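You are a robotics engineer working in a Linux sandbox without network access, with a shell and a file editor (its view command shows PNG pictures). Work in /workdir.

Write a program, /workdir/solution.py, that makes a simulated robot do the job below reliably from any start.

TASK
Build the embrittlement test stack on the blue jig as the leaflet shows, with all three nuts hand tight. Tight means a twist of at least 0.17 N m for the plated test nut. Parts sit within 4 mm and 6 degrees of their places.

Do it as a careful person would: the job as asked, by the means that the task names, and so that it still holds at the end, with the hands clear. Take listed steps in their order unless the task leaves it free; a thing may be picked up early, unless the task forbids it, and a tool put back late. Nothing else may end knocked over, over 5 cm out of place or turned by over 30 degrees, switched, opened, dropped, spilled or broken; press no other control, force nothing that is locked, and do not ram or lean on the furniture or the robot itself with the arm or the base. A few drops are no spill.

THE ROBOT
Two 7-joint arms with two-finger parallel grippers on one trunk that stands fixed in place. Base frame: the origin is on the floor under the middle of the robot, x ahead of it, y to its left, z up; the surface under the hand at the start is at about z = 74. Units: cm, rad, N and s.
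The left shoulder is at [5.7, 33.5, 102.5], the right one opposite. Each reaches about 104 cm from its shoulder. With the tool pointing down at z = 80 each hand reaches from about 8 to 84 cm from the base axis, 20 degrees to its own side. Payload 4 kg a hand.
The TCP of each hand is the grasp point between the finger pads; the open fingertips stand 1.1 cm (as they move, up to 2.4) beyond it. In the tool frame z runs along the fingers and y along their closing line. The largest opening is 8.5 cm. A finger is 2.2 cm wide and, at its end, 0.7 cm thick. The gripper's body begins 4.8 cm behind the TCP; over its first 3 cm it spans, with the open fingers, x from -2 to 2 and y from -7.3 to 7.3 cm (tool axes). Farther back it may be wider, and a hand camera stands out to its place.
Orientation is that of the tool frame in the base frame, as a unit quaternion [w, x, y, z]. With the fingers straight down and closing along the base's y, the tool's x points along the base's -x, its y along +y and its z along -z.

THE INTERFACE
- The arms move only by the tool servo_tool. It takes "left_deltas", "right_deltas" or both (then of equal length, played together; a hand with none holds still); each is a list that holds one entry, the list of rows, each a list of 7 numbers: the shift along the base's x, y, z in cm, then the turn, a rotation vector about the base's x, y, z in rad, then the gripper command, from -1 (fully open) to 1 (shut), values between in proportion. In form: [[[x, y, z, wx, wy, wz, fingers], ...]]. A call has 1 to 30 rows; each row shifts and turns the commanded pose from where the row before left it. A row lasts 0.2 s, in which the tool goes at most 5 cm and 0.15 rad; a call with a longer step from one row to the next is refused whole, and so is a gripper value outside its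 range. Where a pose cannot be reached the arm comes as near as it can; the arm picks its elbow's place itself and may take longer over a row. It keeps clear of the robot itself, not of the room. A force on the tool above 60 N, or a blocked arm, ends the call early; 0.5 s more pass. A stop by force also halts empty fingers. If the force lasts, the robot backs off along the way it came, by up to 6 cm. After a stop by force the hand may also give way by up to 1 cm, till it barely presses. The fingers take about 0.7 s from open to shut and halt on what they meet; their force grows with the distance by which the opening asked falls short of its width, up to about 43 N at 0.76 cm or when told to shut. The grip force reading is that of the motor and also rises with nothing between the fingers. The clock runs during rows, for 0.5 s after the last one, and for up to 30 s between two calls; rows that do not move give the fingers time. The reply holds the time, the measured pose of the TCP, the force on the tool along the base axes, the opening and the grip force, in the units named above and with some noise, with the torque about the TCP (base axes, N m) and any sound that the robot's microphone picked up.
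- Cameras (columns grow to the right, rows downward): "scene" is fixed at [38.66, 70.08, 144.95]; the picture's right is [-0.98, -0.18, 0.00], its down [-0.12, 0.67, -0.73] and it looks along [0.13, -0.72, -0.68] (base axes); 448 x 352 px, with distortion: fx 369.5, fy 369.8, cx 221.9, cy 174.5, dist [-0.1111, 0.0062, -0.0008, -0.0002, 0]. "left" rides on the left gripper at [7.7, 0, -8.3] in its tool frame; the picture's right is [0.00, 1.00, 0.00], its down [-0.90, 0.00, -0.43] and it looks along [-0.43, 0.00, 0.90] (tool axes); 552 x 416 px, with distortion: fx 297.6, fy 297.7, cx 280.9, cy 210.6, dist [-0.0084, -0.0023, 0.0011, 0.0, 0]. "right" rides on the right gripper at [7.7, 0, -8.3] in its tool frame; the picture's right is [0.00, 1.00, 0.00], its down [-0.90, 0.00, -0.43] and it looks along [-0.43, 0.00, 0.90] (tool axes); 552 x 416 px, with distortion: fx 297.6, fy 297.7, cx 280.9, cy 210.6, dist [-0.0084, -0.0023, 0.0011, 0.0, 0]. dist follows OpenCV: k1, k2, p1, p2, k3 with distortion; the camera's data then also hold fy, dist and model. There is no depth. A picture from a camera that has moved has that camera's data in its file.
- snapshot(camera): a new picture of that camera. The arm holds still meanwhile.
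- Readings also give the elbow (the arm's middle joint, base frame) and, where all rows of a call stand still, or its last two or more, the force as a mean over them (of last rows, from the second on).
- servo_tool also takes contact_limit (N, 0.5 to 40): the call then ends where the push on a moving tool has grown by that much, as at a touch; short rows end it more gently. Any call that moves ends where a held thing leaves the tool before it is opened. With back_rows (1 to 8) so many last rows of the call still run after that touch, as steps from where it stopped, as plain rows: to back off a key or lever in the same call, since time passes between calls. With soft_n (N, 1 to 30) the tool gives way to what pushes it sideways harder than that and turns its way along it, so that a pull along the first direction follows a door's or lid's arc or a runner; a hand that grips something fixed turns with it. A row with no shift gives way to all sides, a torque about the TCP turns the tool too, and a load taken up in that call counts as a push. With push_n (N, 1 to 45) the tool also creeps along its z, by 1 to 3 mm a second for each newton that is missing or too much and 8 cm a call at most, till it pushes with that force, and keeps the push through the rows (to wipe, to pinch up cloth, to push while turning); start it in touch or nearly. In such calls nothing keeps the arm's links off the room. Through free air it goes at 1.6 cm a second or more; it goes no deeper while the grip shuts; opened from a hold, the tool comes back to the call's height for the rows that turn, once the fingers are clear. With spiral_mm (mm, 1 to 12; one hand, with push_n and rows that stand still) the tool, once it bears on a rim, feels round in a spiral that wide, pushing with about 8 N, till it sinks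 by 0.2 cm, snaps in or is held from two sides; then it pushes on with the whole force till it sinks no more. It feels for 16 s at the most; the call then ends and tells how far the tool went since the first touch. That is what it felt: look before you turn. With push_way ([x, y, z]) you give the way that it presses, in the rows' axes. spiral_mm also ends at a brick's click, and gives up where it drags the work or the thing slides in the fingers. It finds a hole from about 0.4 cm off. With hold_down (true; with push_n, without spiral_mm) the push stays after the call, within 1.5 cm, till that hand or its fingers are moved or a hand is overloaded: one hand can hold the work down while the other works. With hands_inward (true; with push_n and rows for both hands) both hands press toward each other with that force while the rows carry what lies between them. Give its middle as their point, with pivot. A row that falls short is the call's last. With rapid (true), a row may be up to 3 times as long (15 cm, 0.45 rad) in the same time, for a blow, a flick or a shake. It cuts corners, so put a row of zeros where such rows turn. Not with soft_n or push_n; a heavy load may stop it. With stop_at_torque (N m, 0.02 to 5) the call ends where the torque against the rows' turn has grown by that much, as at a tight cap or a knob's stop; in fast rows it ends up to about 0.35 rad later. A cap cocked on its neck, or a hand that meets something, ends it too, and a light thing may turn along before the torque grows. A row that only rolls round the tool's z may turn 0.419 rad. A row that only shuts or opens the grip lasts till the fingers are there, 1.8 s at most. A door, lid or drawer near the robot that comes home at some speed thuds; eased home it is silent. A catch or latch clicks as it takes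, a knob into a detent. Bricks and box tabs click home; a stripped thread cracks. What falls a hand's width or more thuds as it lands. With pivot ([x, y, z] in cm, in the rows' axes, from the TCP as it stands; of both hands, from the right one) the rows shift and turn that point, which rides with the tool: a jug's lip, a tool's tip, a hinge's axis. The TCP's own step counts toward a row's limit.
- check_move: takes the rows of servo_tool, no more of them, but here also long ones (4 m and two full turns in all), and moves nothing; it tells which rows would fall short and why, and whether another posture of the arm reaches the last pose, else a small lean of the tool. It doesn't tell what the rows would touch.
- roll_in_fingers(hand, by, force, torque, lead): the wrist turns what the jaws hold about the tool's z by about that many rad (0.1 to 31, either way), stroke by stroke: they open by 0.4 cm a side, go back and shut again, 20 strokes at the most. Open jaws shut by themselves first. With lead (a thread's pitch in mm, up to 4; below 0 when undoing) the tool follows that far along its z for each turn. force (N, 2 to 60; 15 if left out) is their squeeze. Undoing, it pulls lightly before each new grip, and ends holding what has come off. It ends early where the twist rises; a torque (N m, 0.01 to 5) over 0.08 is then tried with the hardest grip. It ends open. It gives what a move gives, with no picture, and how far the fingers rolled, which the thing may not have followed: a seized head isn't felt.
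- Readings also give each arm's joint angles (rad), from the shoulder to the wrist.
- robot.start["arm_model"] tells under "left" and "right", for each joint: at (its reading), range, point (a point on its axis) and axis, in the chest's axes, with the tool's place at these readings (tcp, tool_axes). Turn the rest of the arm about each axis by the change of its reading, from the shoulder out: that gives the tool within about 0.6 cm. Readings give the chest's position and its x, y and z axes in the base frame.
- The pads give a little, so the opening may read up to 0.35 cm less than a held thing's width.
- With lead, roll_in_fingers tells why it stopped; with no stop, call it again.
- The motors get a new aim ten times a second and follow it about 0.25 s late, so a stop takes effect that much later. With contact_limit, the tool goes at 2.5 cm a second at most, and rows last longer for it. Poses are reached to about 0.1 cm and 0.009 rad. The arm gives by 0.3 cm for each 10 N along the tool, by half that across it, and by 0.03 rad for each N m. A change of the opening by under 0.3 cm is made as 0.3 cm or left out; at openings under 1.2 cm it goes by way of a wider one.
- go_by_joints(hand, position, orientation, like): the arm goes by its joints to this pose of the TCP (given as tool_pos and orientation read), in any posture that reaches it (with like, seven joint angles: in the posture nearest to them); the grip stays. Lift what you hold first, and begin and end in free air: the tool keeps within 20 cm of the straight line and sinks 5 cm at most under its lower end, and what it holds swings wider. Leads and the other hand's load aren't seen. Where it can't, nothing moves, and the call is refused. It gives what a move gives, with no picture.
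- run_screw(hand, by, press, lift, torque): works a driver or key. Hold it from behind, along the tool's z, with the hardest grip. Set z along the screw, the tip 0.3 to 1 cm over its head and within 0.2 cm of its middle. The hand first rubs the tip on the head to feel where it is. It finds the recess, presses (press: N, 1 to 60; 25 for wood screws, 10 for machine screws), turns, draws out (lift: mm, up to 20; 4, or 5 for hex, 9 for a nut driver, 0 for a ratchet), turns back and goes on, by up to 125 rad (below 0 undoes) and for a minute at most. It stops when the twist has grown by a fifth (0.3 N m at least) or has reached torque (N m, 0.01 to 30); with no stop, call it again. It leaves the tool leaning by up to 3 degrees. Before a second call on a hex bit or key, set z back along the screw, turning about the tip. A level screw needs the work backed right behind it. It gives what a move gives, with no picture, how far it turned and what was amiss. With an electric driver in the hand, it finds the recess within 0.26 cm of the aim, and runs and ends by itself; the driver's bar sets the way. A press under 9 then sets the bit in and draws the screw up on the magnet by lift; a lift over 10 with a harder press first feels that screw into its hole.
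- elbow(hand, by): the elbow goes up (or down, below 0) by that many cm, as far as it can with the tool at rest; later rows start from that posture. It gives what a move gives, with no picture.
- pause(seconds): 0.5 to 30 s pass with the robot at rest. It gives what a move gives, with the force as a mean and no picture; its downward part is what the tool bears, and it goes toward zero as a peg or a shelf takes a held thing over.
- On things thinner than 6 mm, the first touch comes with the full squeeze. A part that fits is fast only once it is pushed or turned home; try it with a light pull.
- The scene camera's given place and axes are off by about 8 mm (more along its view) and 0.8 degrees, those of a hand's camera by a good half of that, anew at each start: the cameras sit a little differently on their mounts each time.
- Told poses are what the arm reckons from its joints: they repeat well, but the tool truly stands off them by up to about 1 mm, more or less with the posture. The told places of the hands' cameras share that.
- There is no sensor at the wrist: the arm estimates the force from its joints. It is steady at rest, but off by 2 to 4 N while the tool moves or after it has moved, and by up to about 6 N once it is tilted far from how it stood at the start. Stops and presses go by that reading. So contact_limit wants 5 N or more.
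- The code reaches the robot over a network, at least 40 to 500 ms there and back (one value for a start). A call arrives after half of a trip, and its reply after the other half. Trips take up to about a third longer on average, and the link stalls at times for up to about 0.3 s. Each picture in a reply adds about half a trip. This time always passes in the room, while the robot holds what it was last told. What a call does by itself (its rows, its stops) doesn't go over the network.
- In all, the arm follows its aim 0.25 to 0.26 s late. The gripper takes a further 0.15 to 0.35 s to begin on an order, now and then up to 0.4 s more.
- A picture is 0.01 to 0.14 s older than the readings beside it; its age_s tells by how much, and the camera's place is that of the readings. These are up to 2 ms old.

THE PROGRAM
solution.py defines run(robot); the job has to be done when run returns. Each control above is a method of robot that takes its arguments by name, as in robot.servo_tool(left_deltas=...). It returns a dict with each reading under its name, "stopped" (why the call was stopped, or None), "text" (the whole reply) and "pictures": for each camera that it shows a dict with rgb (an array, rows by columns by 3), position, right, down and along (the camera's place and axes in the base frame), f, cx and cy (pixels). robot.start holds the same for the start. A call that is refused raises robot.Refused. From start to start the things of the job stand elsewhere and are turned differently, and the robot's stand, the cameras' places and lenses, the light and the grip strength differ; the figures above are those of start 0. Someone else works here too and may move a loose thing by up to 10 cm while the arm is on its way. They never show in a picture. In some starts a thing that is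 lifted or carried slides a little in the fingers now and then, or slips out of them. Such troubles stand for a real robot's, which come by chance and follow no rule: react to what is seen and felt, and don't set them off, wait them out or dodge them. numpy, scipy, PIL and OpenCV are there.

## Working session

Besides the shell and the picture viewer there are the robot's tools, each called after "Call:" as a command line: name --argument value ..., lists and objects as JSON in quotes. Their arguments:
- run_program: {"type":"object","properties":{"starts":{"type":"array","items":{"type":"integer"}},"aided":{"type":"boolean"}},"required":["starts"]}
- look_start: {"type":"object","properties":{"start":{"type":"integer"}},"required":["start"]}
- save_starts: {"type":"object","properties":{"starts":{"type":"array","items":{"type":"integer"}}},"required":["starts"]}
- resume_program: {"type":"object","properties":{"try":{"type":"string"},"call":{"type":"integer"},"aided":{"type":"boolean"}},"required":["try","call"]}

Start 0 reads:
t: 0.0
left_tool_pos: [41.4, 20.01, 107.31]
left_orientation: [-0.001, -0.001, 1.0, 0.001]
left_contact_force: [0.0, 0.0, 0.0]
left_ft_torque: [0.0, 0.0, 0.0]
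left_finger_gap: 8.52
left_grip_force: 0.1
left_joint angles: [-0.572, 0.492, -1.429, 1.564, 0.487, 1.511, 2.269]
left_elbow: [21.71, 44.4, 139.9]
right_tool_pos: [41.22, -20.41, 108.48]
right_orientation: [0.0, 0.001, 1.0, 0.0]
right_contact_force: [0.0, 0.0, 0.0]
right_ft_torque: [0.0, 0.0, 0.0]
right_finger_gap: 8.52
right_grip_force: 0.1
right_joint angles: [-0.552, 0.374, -1.262, 1.543, 0.356, 1.485, 2.419]
right_elbow: [18.11, -41.61, 141.89]
chest position: [-0.01, 0.01, 102.48]
chest axes: [[1.0, -0.0002, 0.0], [0.0002, 1.0, 0.0], [0.0, 0.0, 1.0]]
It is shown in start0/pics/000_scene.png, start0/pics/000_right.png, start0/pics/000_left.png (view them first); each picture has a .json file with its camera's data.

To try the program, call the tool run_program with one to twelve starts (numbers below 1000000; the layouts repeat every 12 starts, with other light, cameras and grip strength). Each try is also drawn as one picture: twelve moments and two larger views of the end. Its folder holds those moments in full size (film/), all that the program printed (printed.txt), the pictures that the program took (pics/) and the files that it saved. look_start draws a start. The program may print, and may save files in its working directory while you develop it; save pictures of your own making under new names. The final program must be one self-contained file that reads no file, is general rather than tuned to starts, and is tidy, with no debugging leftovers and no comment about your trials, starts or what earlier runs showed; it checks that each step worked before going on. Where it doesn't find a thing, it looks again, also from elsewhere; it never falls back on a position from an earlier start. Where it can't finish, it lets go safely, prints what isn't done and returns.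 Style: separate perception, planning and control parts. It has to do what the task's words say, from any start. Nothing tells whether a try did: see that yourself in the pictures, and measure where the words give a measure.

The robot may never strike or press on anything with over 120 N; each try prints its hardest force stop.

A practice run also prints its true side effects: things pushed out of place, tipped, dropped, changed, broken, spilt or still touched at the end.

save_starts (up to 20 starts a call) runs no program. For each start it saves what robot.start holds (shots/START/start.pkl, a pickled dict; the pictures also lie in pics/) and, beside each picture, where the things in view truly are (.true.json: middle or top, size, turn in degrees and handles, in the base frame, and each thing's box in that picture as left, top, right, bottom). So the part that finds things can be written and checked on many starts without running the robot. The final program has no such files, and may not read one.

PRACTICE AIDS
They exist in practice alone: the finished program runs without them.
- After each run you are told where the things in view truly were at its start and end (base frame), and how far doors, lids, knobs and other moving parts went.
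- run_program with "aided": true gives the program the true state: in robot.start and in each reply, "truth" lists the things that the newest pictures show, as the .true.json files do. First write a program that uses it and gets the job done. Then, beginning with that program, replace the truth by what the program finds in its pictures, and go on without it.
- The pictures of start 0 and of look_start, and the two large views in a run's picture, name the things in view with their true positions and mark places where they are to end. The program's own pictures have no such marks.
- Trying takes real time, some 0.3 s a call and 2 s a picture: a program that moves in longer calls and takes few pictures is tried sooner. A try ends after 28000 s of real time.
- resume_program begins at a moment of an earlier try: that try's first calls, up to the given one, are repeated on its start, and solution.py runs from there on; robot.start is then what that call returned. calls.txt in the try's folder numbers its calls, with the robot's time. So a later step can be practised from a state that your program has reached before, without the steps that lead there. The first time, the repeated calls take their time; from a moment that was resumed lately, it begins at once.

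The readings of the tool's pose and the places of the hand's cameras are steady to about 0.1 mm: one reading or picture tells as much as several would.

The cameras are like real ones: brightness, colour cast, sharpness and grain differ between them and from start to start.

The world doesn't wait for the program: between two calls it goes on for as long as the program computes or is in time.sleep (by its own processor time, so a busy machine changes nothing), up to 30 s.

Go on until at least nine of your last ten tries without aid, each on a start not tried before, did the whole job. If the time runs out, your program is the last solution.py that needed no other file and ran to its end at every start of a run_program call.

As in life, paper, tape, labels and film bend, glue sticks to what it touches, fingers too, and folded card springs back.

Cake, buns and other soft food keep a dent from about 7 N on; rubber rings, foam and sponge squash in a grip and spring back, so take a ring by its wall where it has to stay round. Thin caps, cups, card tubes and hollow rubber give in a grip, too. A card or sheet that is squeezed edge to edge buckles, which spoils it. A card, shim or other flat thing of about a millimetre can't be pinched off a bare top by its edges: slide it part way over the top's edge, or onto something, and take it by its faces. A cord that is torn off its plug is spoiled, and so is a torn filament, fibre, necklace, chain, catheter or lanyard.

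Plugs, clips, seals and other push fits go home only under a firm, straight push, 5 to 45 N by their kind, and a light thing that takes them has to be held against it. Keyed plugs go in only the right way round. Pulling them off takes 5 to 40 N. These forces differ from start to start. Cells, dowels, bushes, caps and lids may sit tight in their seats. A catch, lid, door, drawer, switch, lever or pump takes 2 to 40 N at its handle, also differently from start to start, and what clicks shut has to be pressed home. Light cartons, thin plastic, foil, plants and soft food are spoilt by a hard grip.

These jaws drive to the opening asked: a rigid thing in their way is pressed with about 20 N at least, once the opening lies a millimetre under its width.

```bash
cd /workdir; ls -laR . | head -50; cat start0/pics/*.json; nproc; free -g; python3 -V
```

```text
.:
total 16
drwxr-xr-x  4 agent agent 4096 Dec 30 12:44 .
drwxr-xr-x 22 root  root  4096 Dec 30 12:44 ..
drwxr-xr-x  2 agent agent 4096 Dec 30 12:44 pics
drwxr-xr-x  3 agent agent 4096 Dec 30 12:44 start0

./pics:
total 8
drwxr-xr-x 2 agent agent 4096 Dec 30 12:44 .
drwxr-xr-x 4 agent agent 4096 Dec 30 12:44 ..

./start0:
total 12
drwxr-xr-x 3 agent agent 4096 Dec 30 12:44 .
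drwxr-xr-x 4 agent agent 4096 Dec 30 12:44 ..
drwxr-xr-x 2 agent agent 4096 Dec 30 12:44 pics

./start0/pics:
total 888
drwxr-xr-x 2 agent agent   4096 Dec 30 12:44 .
drwxr-xr-x 3 agent agent   4096 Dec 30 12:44 ..
-rw-r--r-- 1 agent agent    266 Jan  1  1970 000_left.json
-rw-r--r-- 1 agent agent 295290 Jan  1  1970 000_left.png
-rw-r--r-- 1 agent agent    268 Jan  1  1970 000_right.json
-rw-r--r-- 1 agent agent 300850 Jan  1  1970 000_right.png
-rw-r--r-- 1 agent agent    276 Jan  1  1970 000_scene.json
-rw-r--r-- 1 agent agent 284702 Jan  1  1970 000_scene.png
{"position": [33.71, 20.07, 115.57], "right": [-0.002, 1.0, 0.0012], "down": [0.9031, 0.0013, 0.4295], "along": [0.4295, 0.002, -0.9031], "f": 297.6, "cx": 280.9, "cy": 210.6, "fy": 297.7, "dist": [-0.0084, -0.0023, 0.0011, 0.0, 0], "model": "radial", "age_s": 0.05}{"position": [33.47, -20.36, 116.75], "right": [0.0002, 1.0, 0.0002], "down": [0.9023, -0.0002, 0.431], "along": [0.431, 0.0001, -0.9023], "f": 297.6, "cx": 280.9, "cy": 210.6, "fy": 297.7, "dist": [-0.0084, -0.0023, 0.0011, 0.0, 0], "model": "radial", "age_s": 0.026}{"position": [38.66, 70.08, 144.95], "right": [-0.983, -0.1835, 0.0], "down": [-0.1247, 0.6677, -0.7339], "along": [0.1347, -0.7214, -0.6793], "f": 369.5, "cx": 221.9, "cy": 174.5, "fy": 369.8, "dist": [-0.1111, 0.0062, -0.0008, -0.0002, 0], "model": "radial", "age_s": 0.023}2
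               total        used        free      shared  buff/cache   available
Mem:               3           0           3           0           0           3
Swap:              0           0           0
Python 3.13.15
```

View /workdir/start0/pics/000_scene.png

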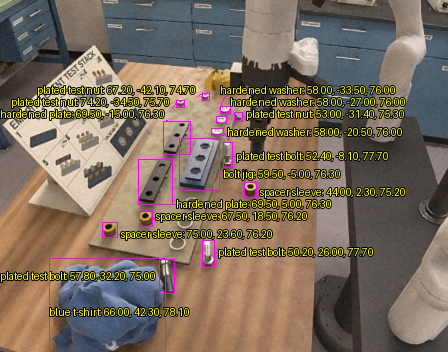

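View /workdir/start0/pics/000_right.png

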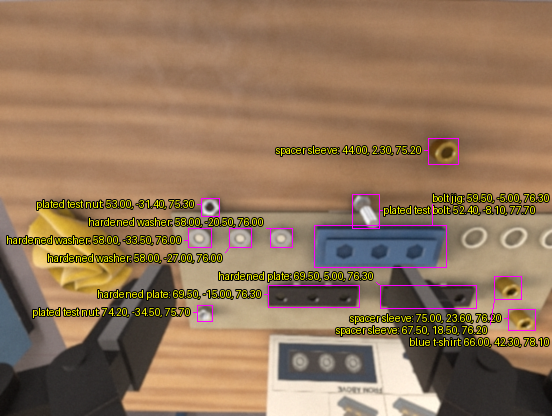

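View /workdir/start0/pics/000_left.png

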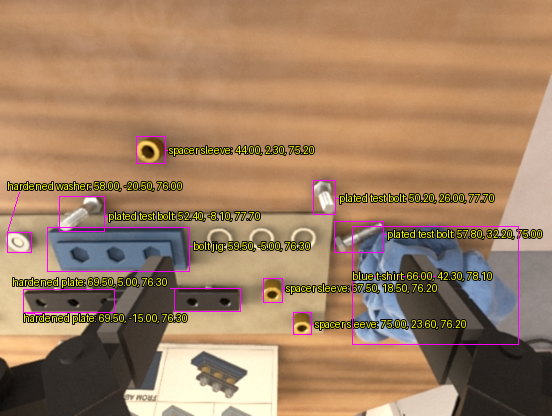

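Call:
save_starts --starts '[0,1,2,3,4,5,6,7,8,9,10,11]'

```text
shots/0: start.pkl, pics/000_scene.true.json, pics/000_right.true.json, pics/000_left.true.json
shots/1: start.pkl, pics/000_scene.true.json, pics/000_right.true.json, pics/000_left.true.json
shots/2: start.pkl, pics/000_scene.true.json, pics/000_right.true.json, pics/000_left.true.json
shots/3: start.pkl, pics/000_scene.true.json, pics/000_right.true.json, pics/000_left.true.json
shots/4: start.pkl, pics/000_scene.true.json, pics/000_right.true.json, pics/000_left.true.json
shots/5: start.pkl, pics/000_scene.true.json, pics/000_right.true.json, pics/000_left.true.json
shots/6: start.pkl, pics/000_scene.true.json, pics/000_right.true.json, pics/000_left.true.json
shots/7: start.pkl, pics/000_scene.true.json, pics/000_right.true.json, pics/000_left.true.json
shots/8: start.pkl, pics/000_scene.true.json, pics/000_right.true.json, pics/000_left.true.json
shots/9: start.pkl, pics/000_scene.true.json, pics/000_right.true.json, pics/000_left.true.json
shots/10: start.pkl, pics/000_scene.true.json, pics/000_right.true.json, pics/000_left.true.json
shots/11: start.pkl, pics/000_scene.true.json, pics/000_right.true.json, pics/000_left.true.json
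```

```bash
cd /workdir; ls shots/0/pics; cat shots/0/pics/000_scene.true.json; echo; python3 -c "
import pickle,pprint
s=pickle.load(open('shots/0/start.pkl','rb'))
for k,v in s.items():
    if k=='pictures':
        for c,p in v.items(): print(c,{a:(b if a!='rgb' else b.shape) for a,b in p.items()})
    else: print(k, v)
"; pip list 2>/dev/null; which gcc g++ cc
```

```text
000_left.json
000_left.png
000_left.true.json
000_right.json
000_right.png
000_right.true.json
000_scene.json
000_scene.png
000_scene.true.json
{"time_s": 0.0, "things": [{"name": "hardened plate", "centre": [69.5, 5.0, 76.3], "size": [15.6, 4.0, 1.0], "yaw": -90.0, "tilt": 0, "foot_top_z": [75.8, 76.8], "box": [138, 159, 172, 204]}, {"name": "hardened plate", "centre": [69.5, -15.0, 76.3], "size": [15.6, 4.0, 1.0], "yaw": -90.0, "tilt": 0, "foot_top_z": [75.8, 76.8], "box": [163, 121, 190, 154]}, {"name": "plated test bolt", "centre": [52.4, -8.1, 77.7], "size": [2.4, 2.8, 7.5], "yaw": 179.0, "tilt": 0, "foot_top_z": [74.0, 81.5], "box": [223, 142, 232, 167]}, {"name": "spacer sleeve", "centre": [75.0, 23.6, 76.2], "size": [2.8, 2.8, 2.5], "yaw": 140.0, "tilt": 0, "foot_top_z": [75.0, 77.5], "box": [102, 222, 117, 237]}, {"name": "hardened washer", "centre": [58.0, -20.5, 76.0], "size": [3.1, 3.1, 0.4], "yaw": -90.0, "tilt": 0, "foot_top_z": [75.8, 76.2], "box": [211, 128, 223, 135]}, {"name": "plated test bolt", "centre": [57.8, 32.2, 75.0], "size": [2.4, 2.8, 7.5], "yaw": -63.0, "tilt": 94, "foot_top_z": [73.6, 76.5], "box": [159, 259, 174, 293]}, {"name": "spacer sleeve", "centre": [67.5, 18.5, 76.2], "size": [2.8, 2.8, 2.5], "yaw": 35.0, "tilt": 0, "foot_top_z": [75.0, 77.5], "box": [139, 211, 152, 226]}, {"name": "hardened washer", "centre": [58.0, -27.0, 76.0], "size": [3.1, 3.1, 0.4], "yaw":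 -90.0, "tilt": 0, "foot_top_z": [75.8, 76.2], "box": [216, 116, 226, 123]}, {"name": "plated test bolt", "centre": [50.2, 26.0, 77.7], "size": [2.4, 2.8, 7.5], "yaw": 162.0, "tilt": 0, "foot_top_z": [74.0, 81.5], "box": [202, 240, 214, 267]}, {"name": "spacer sleeve", "centre": [44.0, 2.3, 75.2], "size": [2.8, 2.8, 2.5], "yaw": -112.0, "tilt": 0, "foot_top_z": [74.0, 76.5], "box": [244, 182, 256, 197]}, {"name": "hardened washer", "centre": [58.0, -33.5, 76.0], "size": [3.1, 3.1, 0.4], "yaw": -90.0, "tilt": 0, "foot_top_z": [75.8, 76.2], "box": [220, 106, 230, 113]}, {"name": "plated test nut", "centre": [74.2, -34.5, 75.7], "size": [2.4, 2.8, 1.5], "yaw": -150.0, "tilt": 0, "foot_top_z": [75.0, 76.5], "box": [176, 100, 184, 107]}, {"name": "plated test nut", "centre": [53.0, -31.4, 75.3], "size": [2.4, 2.8, 1.5], "yaw": 103.0, "tilt": 36, "foot_top_z": [73.6, 77.0], "box": [234, 112, 242, 121]}, {"name": "plated test nut", "centre": [67.2, -42.1, 74.7], "size": [2.4, 2.8, 1.5], "yaw": 68.0, "tilt": 0, "foot_top_z": [74.0, 75.5], "box": [202, 93, 209, 100]}, {"name": "bolt jig", "centre": [59.5, -5.0, 76.3], "size": [20.0, 7.0, 2.6], "yaw": -90.0, "tilt": 0, "foot_top_z": [75.0, 77.6], "box": [179, 138, 219, 190]}, {"name": "blue t-shirt", "centre": [66.0, 42.3, 78.1], "corners": [[81.1, 35.8, 74.7], [76.4, 50.6, 74.2], [58.0, 48.2, 79.4], [59.1, 33.3, 74.1]], "top_z": 87.6, "own_corners": [[67.0, 32.8, 74.3], [64.3, 43.3, 74.2], [79.2, 34.2, 75.2], [60.4, 35.4, 74.1]], "lies_open": 0.12, "neck": [69.5, 53.2, 74.4], "box": [49, 258, 165, 363]}]}
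stopped None
text t: 0.0
left_tool_pos: [41.4, 20.01, 107.31]
left_orientation: [-0.001, -0.001, 1.0, 0.001]
left_contact_force: [0.0, 0.0, 0.0]
left_ft_torque: [0.0, 0.0, 0.0]
left_finger_gap: 8.52
left_grip_force: 0.1
left_joint angles: [-0.572, 0.492, -1.429, 1.564, 0.487, 1.511, 2.269]
left_elbow: [21.71, 44.4, 139.9]
right_tool_pos: [41.22, -20.41, 108.48]
right_orientation: [0.0, 0.001, 1.0, 0.0]
right_contact_force: [0.0, 0.0, 0.0]
right_ft_torque: [0.0, 0.0, 0.0]
right_finger_gap: 8.52
right_grip_force: 0.1
right_joint angles: [-0.552, 0.374, -1.262, 1.543, 0.356, 1.485, 2.419]
right_elbow: [18.11, -41.61, 141.89]
chest position: [-0.01, 0.01, 102.48]
chest axes: [[1.0, -0.0002, 0.0], [0.0002, 1.0, 0.0], [0.0, 0.0, 1.0]]
t 0.0
left_tool_pos [41.4, 20.01, 107.31]
left_orientation [-0.001, -0.001, 1.0, 0.001]
left_contact_force [0.0, 0.0, 0.0]
left_ft_torque [0.0, 0.0, 0.0]
left_finger_gap 8.52
left_grip_force 0.1
left_joint angles [-0.572, 0.492, -1.429, 1.564, 0.487, 1.511, 2.269]
left_elbow [21.71, 44.4, 139.9]
right_tool_pos [41.22, -20.41, 108.48]
right_orientation [0.0, 0.001, 1.0, 0.0]
right_contact_force [0.0, 0.0, 0.0]
right_ft_torque [0.0, 0.0, 0.0]
right_finger_gap 8.52
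right_grip_force 0.1
right_joint angles [-0.552, 0.374, -1.262, 1.543, 0.356, 1.485, 2.419]
right_elbow [18.11, -41.61, 141.89]
chest position [-0.01, 0.01, 102.48]
chest axes [[1.0, -0.0002, 0.0], [0.0002, 1.0, 0.0], [0.0, 0.0, 1.0]]
scene {'position': array([ 38.66,  70.08, 144.95]), 'right': array([-0.983 , -0.1835,  0.    ]), 'down': array([-0.1247,  0.6677, -0.7339]), 'along': array([ 0.1347, -0.7214, -0.6793]), 'f': 369.5, 'cx': 221.9, 'cy': 174.5, 'fy': 369.8, 'dist': array([-0.1111,  0.0062, -0.0008, -0.0002,  0.    ]), 'model': 'radial', 'age_s': 0.023, 'rgb': (352, 448, 3)}
right {'position': array([ 33.47, -20.36, 116.75]), 'right': array([2.e-04, 1.e+00, 2.e-04]), 'down': array([ 9.023e-01, -2.000e-04,  4.310e-01]), 'along': array([ 4.310e-01,  1.000e-04, -9.023e-01]), 'f': 297.6, 'cx': 280.9, 'cy': 210.6, 'fy': 297.7, 'dist': array([-0.0084, -0.0023,  0.0011,  0.    ,  0.    ]), 'model': 'radial', 'age_s': 0.026, 'rgb': (416, 552, 3)}
left {'position': array([ 33.71,  20.07, 115.57]), 'right': array([-0.002 ,  1.    ,  0.0012]), 'down': array([0.9031, 0.0013, 0.4295]), 'along': array([ 0.4295,  0.002 , -0.9031]), 'f': 297.6, 'cx': 280.9, 'cy': 210.6, 'fy': 297.7, 'dist': array([-0.0084, -0.0023,  0.0011,  0.    ,  0.    ]), 'model': 'radial', 'age_s': 0.05, 'rgb': (416, 552, 3)}
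arm_model {'left': {'at': [-0.57299, 0.49218, -1.42995, 1.56416, 0.48764, 1.5118, 2.26963], 'range': [[-3.05433, 3.05433], [-2.19911, 2.19911], [-3.05433, 3.05433], [0.03491, 2.53073], [-3.05433, 3.05433], [-2.04204, 2.04204], [-3.05433, 3.05433]], 'point': [[6.0, 33.0, -12.84], [5.71, 33.45, 0.0], [13.72, 39.38, 18.54], [21.65, 44.39, 37.38], [34.64, 28.1, 36.42], [41.44, 20.01, 35.78], [41.41, 20.01, 19.03]], 'axis': [[0.0, 0.0, -1.0], [-0.5421, 0.8403, 0.0], [0.397, 0.2561, 0.8813], [0.6572, 0.591, -0.4678], [0.6433, -0.7633, -0.0605], [0.7646, 0.6445, -0.0002], [-0.0011, 0.001, -1.0]], 'slides': [False, False, False, False, False, False, False], 'tcp': [41.39, 20.03, 4.83], 'tool_axes': [[-1.0, -0.0015, 0.0011], [-0.0015, 1.0, 0.001], [-0.0011, 0.001, -1.0]]}, 'right': {'at': [-0.55152, 0.37333, -1.26257, 1.54339, 0.35657, 1.48493, 2.41955], 'range': [[-3.05433, 3.05433], [-2.19911, 2.19911], [-3.05433, 3.05433], [0.03491, 2.53073], [-3.05433, 3.05433], [-2.04204, 2.04204], [-3.05433, 3.05433]], 'point': [[6.0, -33.0, -12.84], [5.72, -33.46, 0.0], [11.92, -38.02, 19.59], [18.07, -41.58, 39.4], [33.29, -27.4, 37.85], [41.2, -20.42, 36.95], [41.2, -20.41, 20.2]], 'axis': [[0.0, 0.0, 1.0], [0.524, 0.8517, 0.0], [-0.3106, 0.1911, -0.9311], [-0.5967, 0.7234, 0.3475], [-0.7482, -0.658, 0.0851], [-0.6604, 0.7509, -0.0003], [-0.0007, -0.0002, 1.0]], 'slides': [False, False, False, False, False, False, False], 'tcp': [41.21, -20.4, 6.0], 'tool_axes': [[-1.0, 0.0008, -0.0007], [0.0008, 1.0, 0.0002], [0.0007, 0.0002, -1.0]]}}which: no gcc in (/usr/local/sbin:/usr/local/bin:/usr/sbin:/usr/bin:/sbin:/bin)
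which: no g++ in (/usr/local/sbin:/usr/local/bin:/usr/sbin:/usr/bin:/sbin:/bin)
which: no cc in (/usr/local/sbin:/usr/local/bin:/usr/sbin:/usr/bin:/sbin:/bin)
```

```bash
cd /workdir; mkdir -p v; python3 -c "
import numpy, scipy, cv2, PIL; print(numpy.__version__, scipy.__version__, cv2.__version__, PIL.__version__)
import importlib
for m in ['torch','sklearn','skimage','matplotlib','numba','mujoco','jax']:
    try: importlib.import_module(m); print(m,'ok')
    except Exception as e: print(m,'no')
"
python3 - <<'E'
import json,glob,cv2,numpy as np
for s in range(12):
    d={}
    for c in ['scene','left','right']:
        for t in json.load(open(f'shots/{s}/pics/000_{c}.true.json'))['things']:
            d[(t['name'],tuple(t['centre']))]=t
    print('START',s)
    for k in sorted(d):
        t=d[k]; print('  ',t['name'][-14:],t['centre'],t.get('yaw'),t.get('tilt'), t.get('size') if s in (0,1,2) or 'test' not in t['name'] and 'hard' not in t['name'] and 'sleeve' not in t['name'] else '')
im=cv2.imread('shots/0/pics/000_scene.png'); cv2.imwrite('v/a.png',cv2.resize(im,None,fx=3,fy=3,interpolation=cv2.INTER_CUBIC))
E
```

```text
2.3.5 1.16.1 4.12.0 12.3.0
torch no
sklearn no
skimage no
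matplotlib no
numba no
mujoco ok
jax no
START 0
   blue t-shirt [66.0, 42.3, 78.1] None None None
   bolt jig [59.5, -5.0, 76.3] -90.0 0 [20.0, 7.0, 2.6]
   hardened plate [69.5, -15.0, 76.3] -90.0 0 [15.6, 4.0, 1.0]
   hardened plate [69.5, 5.0, 76.3] -90.0 0 [15.6, 4.0, 1.0]
   ardened washer [58.0, -33.5, 76.0] -90.0 0 [3.1, 3.1, 0.4]
   ardened washer [58.0, -27.0, 76.0] -90.0 0 [3.1, 3.1, 0.4]
   ardened washer [58.0, -20.5, 76.0] -90.0 0 [3.1, 3.1, 0.4]
   ated test bolt [50.2, 26.0, 77.7] 162.0 0 [2.4, 2.8, 7.5]
   ated test bolt [52.4, -8.1, 77.7] 179.0 0 [2.4, 2.8, 7.5]
   ated test bolt [57.8, 32.2, 75.0] -63.0 94 [2.4, 2.8, 7.5]
   lated test nut [53.0, -31.4, 75.3] 103.0 36 [2.4, 2.8, 1.5]
   lated test nut [67.2, -42.1, 74.7] 68.0 0 [2.4, 2.8, 1.5]
   lated test nut [74.2, -34.5, 75.7] -150.0 0 [2.4, 2.8, 1.5]
   spacer sleeve [44.0, 2.3, 75.2] -112.0 0 [2.8, 2.8, 2.5]
   spacer sleeve [67.5, 18.5, 76.2] 35.0 0 [2.8, 2.8, 2.5]
   spacer sleeve [75.0, 23.6, 76.2] 140.0 0 [2.8, 2.8, 2.5]
START 1
   eige kit board [66.5, -5.0, 75.0] -90.0 0 [66.0, 25.0, 2.1]
   bolt jig [59.5, -5.0, 76.3] -90.0 0 [20.0, 7.0, 2.6]
   hardened plate [69.5, -15.0, 76.3] -90.0 0 [15.6, 4.0, 1.0]
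   hardened plate [69.5, 5.0, 76.3] -90.0 0 [15.6, 4.0, 1.0]
   ardened washer [58.0, -33.5, 76.0] -90.0 0 [3.1, 3.1, 0.4]
   ardened washer [58.0, -27.0, 76.0] -90.0 0 [3.1, 3.1, 0.4]
   ardened washer [58.0, -20.5, 76.0] -90.0 0 [3.1, 3.1, 0.4]
   ated test bolt [46.1, -12.8, 77.7] -130.0 0 [2.4, 2.8, 7.5]
   ated test bolt [48.2, 24.0, 75.0] -83.0 94 [2.4, 2.8, 7.5]
   ated test bolt [62.6, 10.3, 78.7] 170.0 0 [2.4, 2.8, 7.5]
   lated test nut [58.2, -41.9, 74.7] 119.0 0 [2.4, 2.8, 1.5]
   lated test nut [66.6, -33.6, 75.7] 135.0 0 [2.4, 2.8, 1.5]
   lated test nut [72.7, -25.9, 75.7] -18.0 0 [2.4, 2.8, 1.5]
   spacer sleeve [71.7, 30.8, 75.2] -35.0 0 [2.8, 2.8, 2.5]
   spacer sleeve [73.7, 22.0, 76.2] -96.0 0 [2.8, 2.8, 2.5]
   spacer sleeve [75.6, 8.0, 76.2] 92.0 0 [2.8, 2.8, 2.5]
START 2
   eige kit board [61.5, 0.0, 75.0] -90.0 0 [66.0, 25.0, 2.1]
   bolt jig [54.5, 0.0, 76.3] -90.0 0 [20.0, 7.0, 2.6]
   hardened plate [64.5, -10.0, 76.3] -90.0 0 [15.6, 4.0, 1.0]
   hardened plate [64.5, 10.0, 76.3] -90.0 0 [15.6, 4.0, 1.0]
   ardened washer [53.0, -28.5, 76.0] -90.0 0 [3.1, 3.1, 0.4]
   ardened washer [53.0, -22.0, 76.0] -90.0 0 [3.1, 3.1, 0.4]
   ardened washer [53.0, -15.5, 76.0] -90.0 0 [3.1, 3.1, 0.4]
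   ated test bolt [46.3, -1.4, 77.7] 71.0 0 [2.4, 2.8, 7.5]
   ated test bolt [58.5, 16.4, 78.7] -119.0 0 [2.4, 2.8, 7.5]
   ated test bolt [65.2, 22.7, 78.7] -109.0 0 [2.4, 2.8, 7.5]
   lated test nut [45.0, -25.9, 74.7] -35.0 0 [2.4, 2.8, 1.5]
   lated test nut [55.2, -34.6, 75.2] 2.0 90 [2.4, 2.8, 1.5]
   lated test nut [67.5, -25.4, 75.7] 80.0 0 [2.4, 2.8, 1.5]
   spacer sleeve [40.6, 10.0, 75.2] 177.0 0 [2.8, 2.8, 2.5]
   spacer sleeve [66.7, 35.1, 75.2] 28.0 0 [2.8, 2.8, 2.5]
   spacer sleeve [71.8, -9.3, 76.2] -105.0 0 [2.8, 2.8, 2.5]
START 3
   blue t-shirt [61.3, 47.2, 78.4] None None None
   bolt jig [54.5, 0.0, 76.3] -90.0 0 [20.0, 7.0, 2.6]
   hardened plate [64.5, -10.0, 76.3] -90.0 0 
   hardened plate [64.5, 10.0, 76.3] -90.0 0 
   ardened washer [53.0, -28.5, 76.0] -90.0 0 
   ardened washer [53.0, -22.0, 76.0] -90.0 0 
   ardened washer [53.0, -15.5, 76.0] -90.0 0 
   ated test bolt [43.1, 31.6, 77.7] 0.0 0 
   ated test bolt [46.4, 2.4, 77.7] -167.0 0 
   ated test bolt [79.1, 33.5, 77.7] 29.0 0 
   lated test nut [45.9, -2.4, 74.7] -107.0 0 
   lated test nut [46.7, 8.0, 74.7] 0.0 0 
   lated test nut [48.0, -29.9, 75.3] -54.0 31 
   spacer sleeve [59.3, 31.7, 76.2] 27.0 0 
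   spacer sleeve [62.1, 24.4, 76.2] -166.0 0 
   spacer sleeve [71.4, 29.3, 76.2] 145.0 0 
START 4
   eige kit board [66.5, -5.0, 75.0] -90.0 0 [66.0, 25.0, 2.1]
   bolt jig [59.5, -5.0, 76.3] -90.0 0 [20.0, 7.0, 2.6]
   hardened plate [69.5, -15.0, 76.3] -90.0 0 
   hardened plate [69.5, 5.0, 76.3] -90.0 0 
   ardened washer [58.0, -33.5, 76.0] -90.0 0 
   ardened washer [58.0, -27.0, 76.0] -90.0 0 
   ardened washer [58.0, -20.5, 76.0] -90.0 0 
   ated test bolt [65.2, 25.2, 78.7] 121.0 0 
   ated test bolt [70.4, 23.6, 78.7] 76.0 0 
   ated test bolt [75.6, -2.0, 78.7] 157.0 0 
   lated test nut [67.3, -42.1, 74.7] 38.0 0 
   lated test nut [67.9, -33.1, 75.7] 123.0 0 
   lated test nut [77.2, -28.6, 75.7] -145.0 0 
   spacer sleeve [63.5, 8.4, 76.2] -9.0 0 
   spacer sleeve [76.3, 19.1, 76.2] 122.0 0 
   spacer sleeve [77.0, 7.2, 76.2] 53.0 0 
START 5
   eige kit board [66.5, 5.0, 75.0] -90.0 0 [66.0, 25.0, 2.1]
   bolt jig [59.5, 5.0, 76.3] -90.0 0 [20.0, 7.0, 2.6]
   hardened plate [69.5, -5.0, 76.3] -90.0 0 
   hardened plate [69.5, 15.0, 76.3] -90.0 0 
   ardened washer [58.0, -23.5, 76.0] -90.0 0 
   ardened washer [58.0, -17.0, 76.0] -90.0 0 
   ardened washer [58.0, -10.5, 76.0] -90.0 0 
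   ated test bolt [50.9, 8.6, 77.7] -72.0 0 
   ated test bolt [70.2, 44.0, 75.3] -2.0 88 
   ated test bolt [77.9, 40.5, 77.7] -132.0 0 
   lated test nut [48.8, -23.3, 74.7] -107.0 0 
   lated test nut [70.4, -18.7, 75.7] -109.0 0 
   lated test nut [76.1, -17.1, 75.7] 38.0 0 
   spacer sleeve [60.5, 36.1, 76.2] 17.0 0 
   spacer sleeve [61.2, 19.1, 76.2] -117.0 0 
   spacer sleeve [76.4, 12.2, 76.2] -75.0 0 
START 6
   blue t-shirt [61.2, 52.2, 78.4] None None None
   bolt jig [54.5, 5.0, 76.3] -90.0 0 [20.0, 7.0, 2.6]
   hardened plate [64.5, -5.0, 76.3] -90.0 0 
   hardened plate [64.5, 15.0, 76.3] -90.0 0 
   ardened washer [53.0, -23.5, 76.0] -90.0 0 
   ardened washer [53.0, -17.0, 76.0] -90.0 0 
   ardened washer [53.0, -10.5, 76.0] -90.0 0 
   ated test bolt [58.9, 20.6, 78.7] 1.0 0 
   ated test bolt [60.3, 27.7, 78.7] 144.0 0 
   ated test bolt [72.3, 35.2, 78.7] 65.0 0 
   lated test nut [46.3, 1.5, 74.7] 6.0 0 
   lated test nut [69.3, -29.6, 75.2] -176.0 90 
   lated test nut [71.7, -12.5, 75.7] -63.0 0 
   spacer sleeve [39.9, 35.5, 75.2] -47.0 0 
   spacer sleeve [58.2, 35.7, 76.2] -161.0 0 
   spacer sleeve [71.0, 19.2, 76.2] -42.0 0 
START 7
   eige kit board [66.5, 10.0, 75.0] -90.0 0 [66.0, 25.0, 2.1]
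   bolt jig [59.5, 10.0, 76.3] -90.0 0 [20.0, 7.0, 2.6]
   hardened plate [69.5, 0.0, 76.3] -90.0 0 
   hardened plate [69.5, 20.0, 76.3] -90.0 0 
   ardened washer [58.0, -18.5, 76.0] -90.0 0 
   ardened washer [58.0, -12.0, 76.0] -90.0 0 
   ardened washer [58.0, -5.5, 76.0] -90.0 0 
   ated test bolt [44.2, 44.4, 77.7] 120.0 0 
   ated test bolt [63.2, 25.0, 78.7] -117.0 0 
   ated test bolt [72.9, 46.0, 77.7] -32.0 0 
   lated test nut [56.2, -24.6, 74.7] 11.0 0 
   lated test nut [70.5, -24.4, 75.2] -7.0 90 
   lated test nut [74.8, -18.2, 75.7] -90.0 0 
   spacer sleeve [69.7, 33.4, 76.2] -76.0 0 
   spacer sleeve [75.7, 21.3, 76.2] 43.0 0 
   spacer sleeve [78.3, 34.2, 76.2] -144.0 0 
START 8
   blue t-shirt [66.3, 52.2, 78.4] None None None
   bolt jig [59.5, 5.0, 76.3] -90.0 0 [20.0, 7.0, 2.6]
   hardened plate [69.5, -5.0, 76.3] -90.0 0 
   hardened plate [69.5, 15.0, 76.3] -90.0 0 
   ardened washer [58.0, -23.5, 76.0] -90.0 0 
   ardened washer [58.0, -17.0, 76.0] -90.0 0 
   ardened washer [58.0, -10.5, 76.0] -90.0 0 
   ated test bolt [64.2, 36.2, 78.7] 148.0 0 
   ated test bolt [77.3, 23.9, 78.7] 23.0 0 
   ated test bolt [78.1, 34.4, 78.7] 167.0 0 
   lated test nut [56.4, -29.8, 74.7] -122.0 0 
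   lated test nut [63.3, -30.2, 74.7] 51.0 0 
   lated test nut [78.3, -24.7, 75.7] -26.0 0 
   spacer sleeve [39.3, 32.4, 75.2] -25.0 0 
   spacer sleeve [50.6, 2.8, 75.2] 124.0 0 
   spacer sleeve [62.6, 18.9, 76.2] -77.0 0 
START 9
   eige kit board [61.5, 5.0, 75.0] -90.0 0 [66.0, 25.0, 2.1]
   bolt jig [54.5, 5.0, 76.3] -90.0 0 [20.0, 7.0, 2.6]
   hardened plate [64.5, -5.0, 76.3] -90.0 0 
   hardened plate [64.5, 15.0, 76.3] -90.0 0 
   ardened washer [53.0, -23.5, 76.0] -90.0 0 
   ardened washer [53.0, -17.0, 76.0] -90.0 0 
   ardened washer [53.0, -10.5, 76.0] -90.0 0 
   ated test bolt [49.3, 42.4, 77.7] 97.0 0 
   ated test bolt [60.9, 32.4, 78.7] -64.0 0 
   ated test bolt [70.9, 18.2, 78.7] -46.0 0 
   lated test nut [50.2, -29.6, 74.7] 117.0 0 
   lated test nut [64.5, -26.4, 75.7] -150.0 0 
   lated test nut [70.3, -25.8, 75.7] -40.0 0 
   spacer sleeve [53.0, 37.6, 76.2] 176.0 0 
   spacer sleeve [69.7, 37.6, 76.2] 110.0 0 
   spacer sleeve [75.2, 31.8, 75.8] -141.0 27 
START 10
   blue t-shirt [66.2, 42.2, 78.4] None None None
   bolt jig [59.5, -5.0, 76.3] -90.0 0 [20.0, 7.0, 2.6]
   hardened plate [69.5, -15.0, 76.3] -90.0 0 
   hardened plate [69.5, 5.0, 76.3] -90.0 0 
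   ardened washer [58.0, -33.5, 76.0] -90.0 0 
   ardened washer [58.0, -27.0, 76.0] -90.0 0 
   ardened washer [58.0, -20.5, 76.0] -90.0 0 
   ated test bolt [48.4, -10.8, 75.0] 177.0 94 
   ated test bolt [76.7, 3.4, 78.7] 116.0 0 
   ated test bolt [78.5, 22.0, 78.7] 169.0 0 
   lated test nut [62.2, -40.0, 74.7] 36.0 0 
   lated test nut [71.6, -35.2, 75.7] 92.0 0 
   lated test nut [76.7, -28.4, 75.7] 10.0 0 
   spacer sleeve [56.8, 27.5, 76.2] -169.0 0 
   spacer sleeve [60.6, 8.0, 76.2] 3.0 0 
   spacer sleeve [75.0, 9.1, 76.2] -19.0 0 
START 11
   eige kit board [61.5, -5.0, 75.0] -90.0 0 [66.0, 25.0, 2.1]
   bolt jig [54.5, -5.0, 76.3] -90.0 0 [20.0, 7.0, 2.6]
   hardened plate [64.5, -15.0, 76.3] -90.0 0 
   hardened plate [64.5, 5.0, 76.3] -90.0 0 
   ardened washer [53.0, -33.5, 76.0] -90.0 0 
   ardened washer [53.0, -27.0, 76.0] -90.0 0 
   ardened washer [53.0, -20.5, 76.0] -90.0 0 
   ated test bolt [35.4, 11.8, 77.7] 13.0 0 
   ated test bolt [70.9, -0.7, 78.7] -72.0 0 
   ated test bolt [71.7, 30.9, 77.7] 117.0 0 
   lated test nut [47.6, 0.0, 74.7] -69.0 0 
   lated test nut [71.0, -33.0, 75.7] 123.0 0 
   lated test nut [71.3, -11.2, 75.7] -75.0 0 
   spacer sleeve [49.7, 24.9, 76.2] 178.0 0 
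   spacer sleeve [58.8, 13.8, 76.2] -117.0 0 
   spacer sleeve [59.8, 20.3, 76.2] 22.0 0 
```

View /workdir/v/a.png

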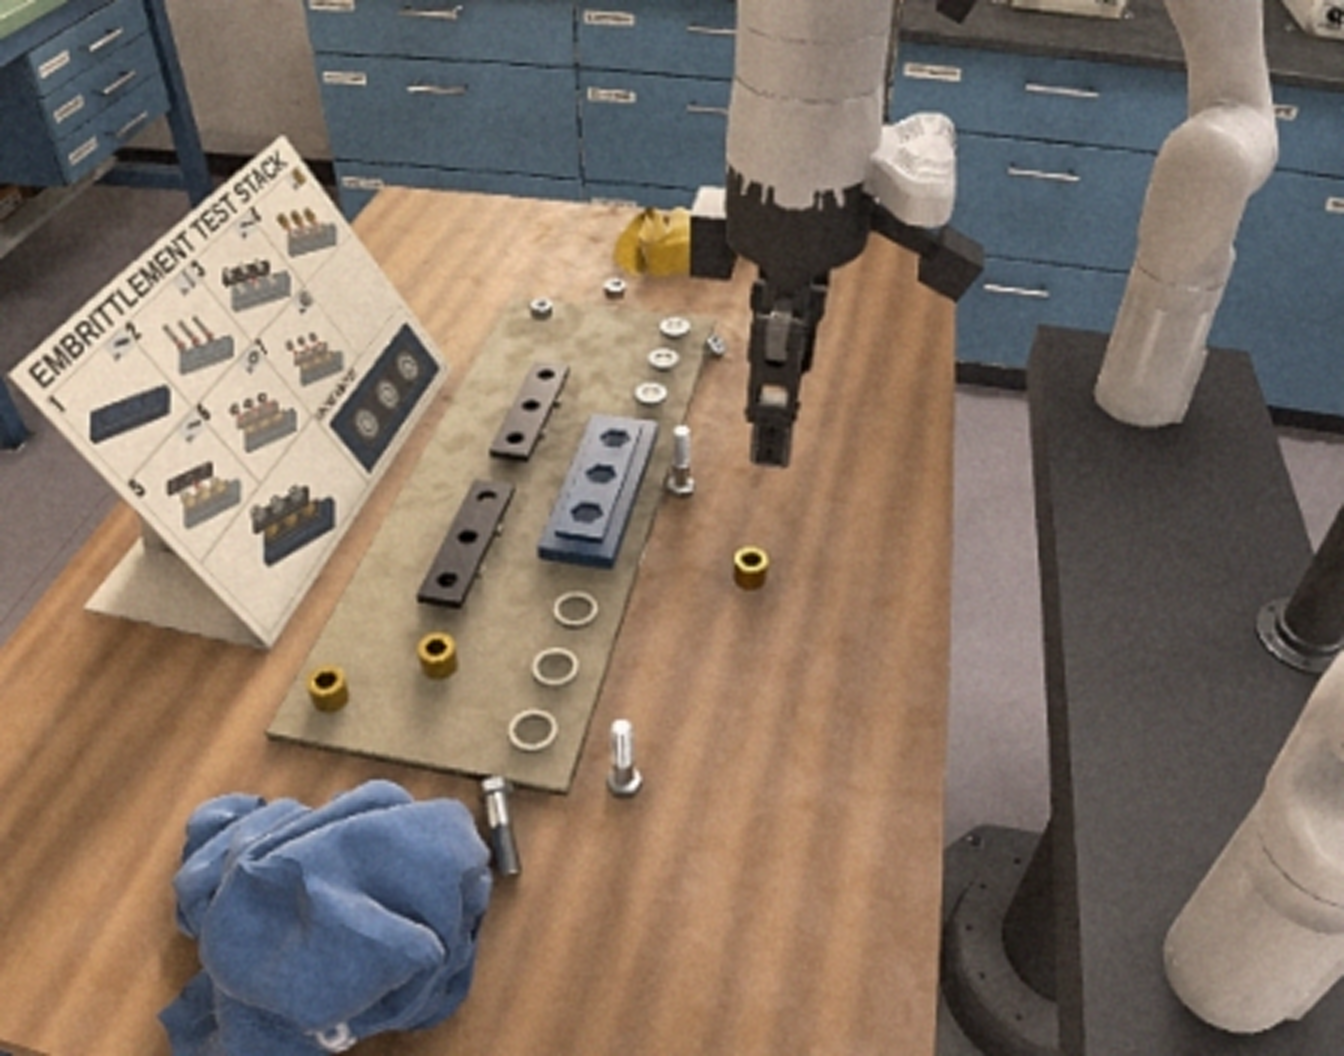

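```bash
cd /workdir; python3 - <<'E'
import cv2,numpy as np
ims=[cv2.imread(f'shots/{s}/pics/000_scene.png') for s in range(12)]
print([i.shape for i in ims])
cv2.imwrite('v/a.png',np.vstack([np.hstack(ims[i*4:i*4+4]) for i in range(3)]))
for h,rng in enumerate([range(0,4),range(4,8),range(8,12)]):
    rows=[]
    for s in rng:
        rows.append(np.hstack([cv2.imread(f'shots/{s}/pics/000_{c}.png') for c in ['right','left']]))
    cv2.imwrite(f'v/b{h}.png',np.vstack(rows))
E
for s in 0 1 2 3 4 5; do cat shots/$s/pics/000_scene.json; echo; cat shots/$s/pics/000_left.json; echo; done
```

```text
[(352, 448, 3), (352, 448, 3), (352, 448, 3), (352, 448, 3), (352, 448, 3), (352, 448, 3), (352, 448, 3), (352, 448, 3), (352, 448, 3), (352, 448, 3), (352, 448, 3), (352, 448, 3)]
{"position": [38.66, 70.08, 144.95], "right": [-0.983, -0.1835, 0.0], "down": [-0.1247, 0.6677, -0.7339], "along": [0.1347, -0.7214, -0.6793], "f": 369.5, "cx": 221.9, "cy": 174.5, "fy": 369.8, "dist": [-0.1111, 0.0062, -0.0008, -0.0002, 0], "model": "radial", "age_s": 0.023}
{"position": [33.71, 20.07, 115.57], "right": [-0.002, 1.0, 0.0012], "down": [0.9031, 0.0013, 0.4295], "along": [0.4295, 0.002, -0.9031], "f": 297.6, "cx": 280.9, "cy": 210.6, "fy": 297.7, "dist": [-0.0084, -0.0023, 0.0011, 0.0, 0], "model": "radial", "age_s": 0.05}
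{"position": [49.24, -77.28, 140.46], "right": [0.9888, -0.149, 0.0], "down": [-0.0956, -0.6345, -0.767], "along": [0.1143, 0.7584, -0.6417], "f": 328.4, "cx": 221.9, "cy": 174.5, "fy": 328.6, "dist": [-0.1111, 0.0062, -0.0008, -0.0002, 0], "model": "radial", "age_s": 0.088}
{"position": [39.96, 26.25, 115.45], "right": [0.0013, 1.0, 0.0019], "down": [0.9007, -0.002, 0.4344], "along": [0.4344, 0.0011, -0.9007], "f": 297.6, "cx": 280.9, "cy": 210.6, "fy": 297.7, "dist": [-0.0084, -0.0023, 0.0011, 0.0, 0], "model": "radial", "age_s": 0.028}
{"position": [14.07, -3.0, 174.38], "right": [0.1754, -0.9845, 0.0], "down": [-0.9188, -0.1637, -0.3591], "along": [0.3536, 0.063, -0.9333], "f": 385.4, "cx": 221.9, "cy": 174.5, "fy": 385.6, "dist": [-0.1111, 0.0062, -0.0008, -0.0002, 0], "model": "radial", "age_s": 0.052}
{"position": [41.52, 22.99, 114.18], "right": [-0.0014, 1.0, 0.0014], "down": [0.9029, 0.0006, 0.43], "along": [0.43, 0.0018, -0.9029], "f": 297.6, "cx": 280.9, "cy": 210.6, "fy": 297.7, "dist": [-0.0084, -0.0023, 0.0011, 0.0, 0], "model": "radial", "age_s": 0.019}
{"position": [12.21, 59.27, 139.76], "right": [-0.7189, -0.6951, 0.0], "down": [-0.44, 0.4551, -0.7741], "along": [0.5381, -0.5565, -0.6331], "f": 397.5, "cx": 221.9, "cy": 174.5, "fy": 397.8, "dist": [-0.1111, 0.0062, -0.0008, -0.0002, 0], "model": "radial", "age_s": 0.067}
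{"position": [43.8, 35.69, 110.02], "right": [-0.0021, 1.0, -0.0009], "down": [0.9035, 0.0022, 0.4286], "along": [0.4286, 0.0001, -0.9035], "f": 297.6, "cx": 280.9, "cy": 210.6, "fy": 297.7, "dist": [-0.0084, -0.0023, 0.0011, 0.0, 0], "model": "radial", "age_s": 0.021}
{"position": [19.5, -69.54, 136.66], "right": [0.8284, -0.5602, 0.0], "down": [-0.3239, -0.479, -0.8159], "along": [0.457, 0.6759, -0.5782], "f": 420.8, "cx": 221.9, "cy": 174.5, "fy": 421.1, "dist": [-0.1111, 0.0062, -0.0008, -0.0002, 0], "model": "radial", "age_s": 0.087}
{"position": [41.31, 23.45, 112.63], "right": [0.0012, 1.0, -0.0002], "down": [0.9033, -0.0011, 0.429], "along": [0.429, -0.0007, -0.9033], "f": 297.6, "cx": 280.9, "cy": 210.6, "fy": 297.7, "dist": [-0.0084, -0.0023, 0.0011, 0.0, 0], "model": "radial", "age_s": 0.072}
{"position": [48.09, 68.6, 155.1], "right": [-0.9833, -0.1822, 0.0], "down": [-0.1464, 0.7901, -0.5952], "along": [0.1084, -0.5852, -0.8036], "f": 368.9, "cx": 221.9, "cy": 174.5, "fy": 369.1, "dist": [-0.1111, 0.0062, -0.0008, -0.0002, 0], "model": "radial", "age_s": 0.079}
{"position": [39.34, 27.2, 115.59], "right": [-0.0015, 1.0, -0.0015], "down": [0.9018, 0.0019, 0.4322], "along": [0.4322, -0.0007, -0.9018], "f": 297.6, "cx": 280.9, "cy": 210.6, "fy": 297.7, "dist": [-0.0084, -0.0023, 0.0011, 0.0, 0], "model": "radial", "age_s": 0.048}
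```

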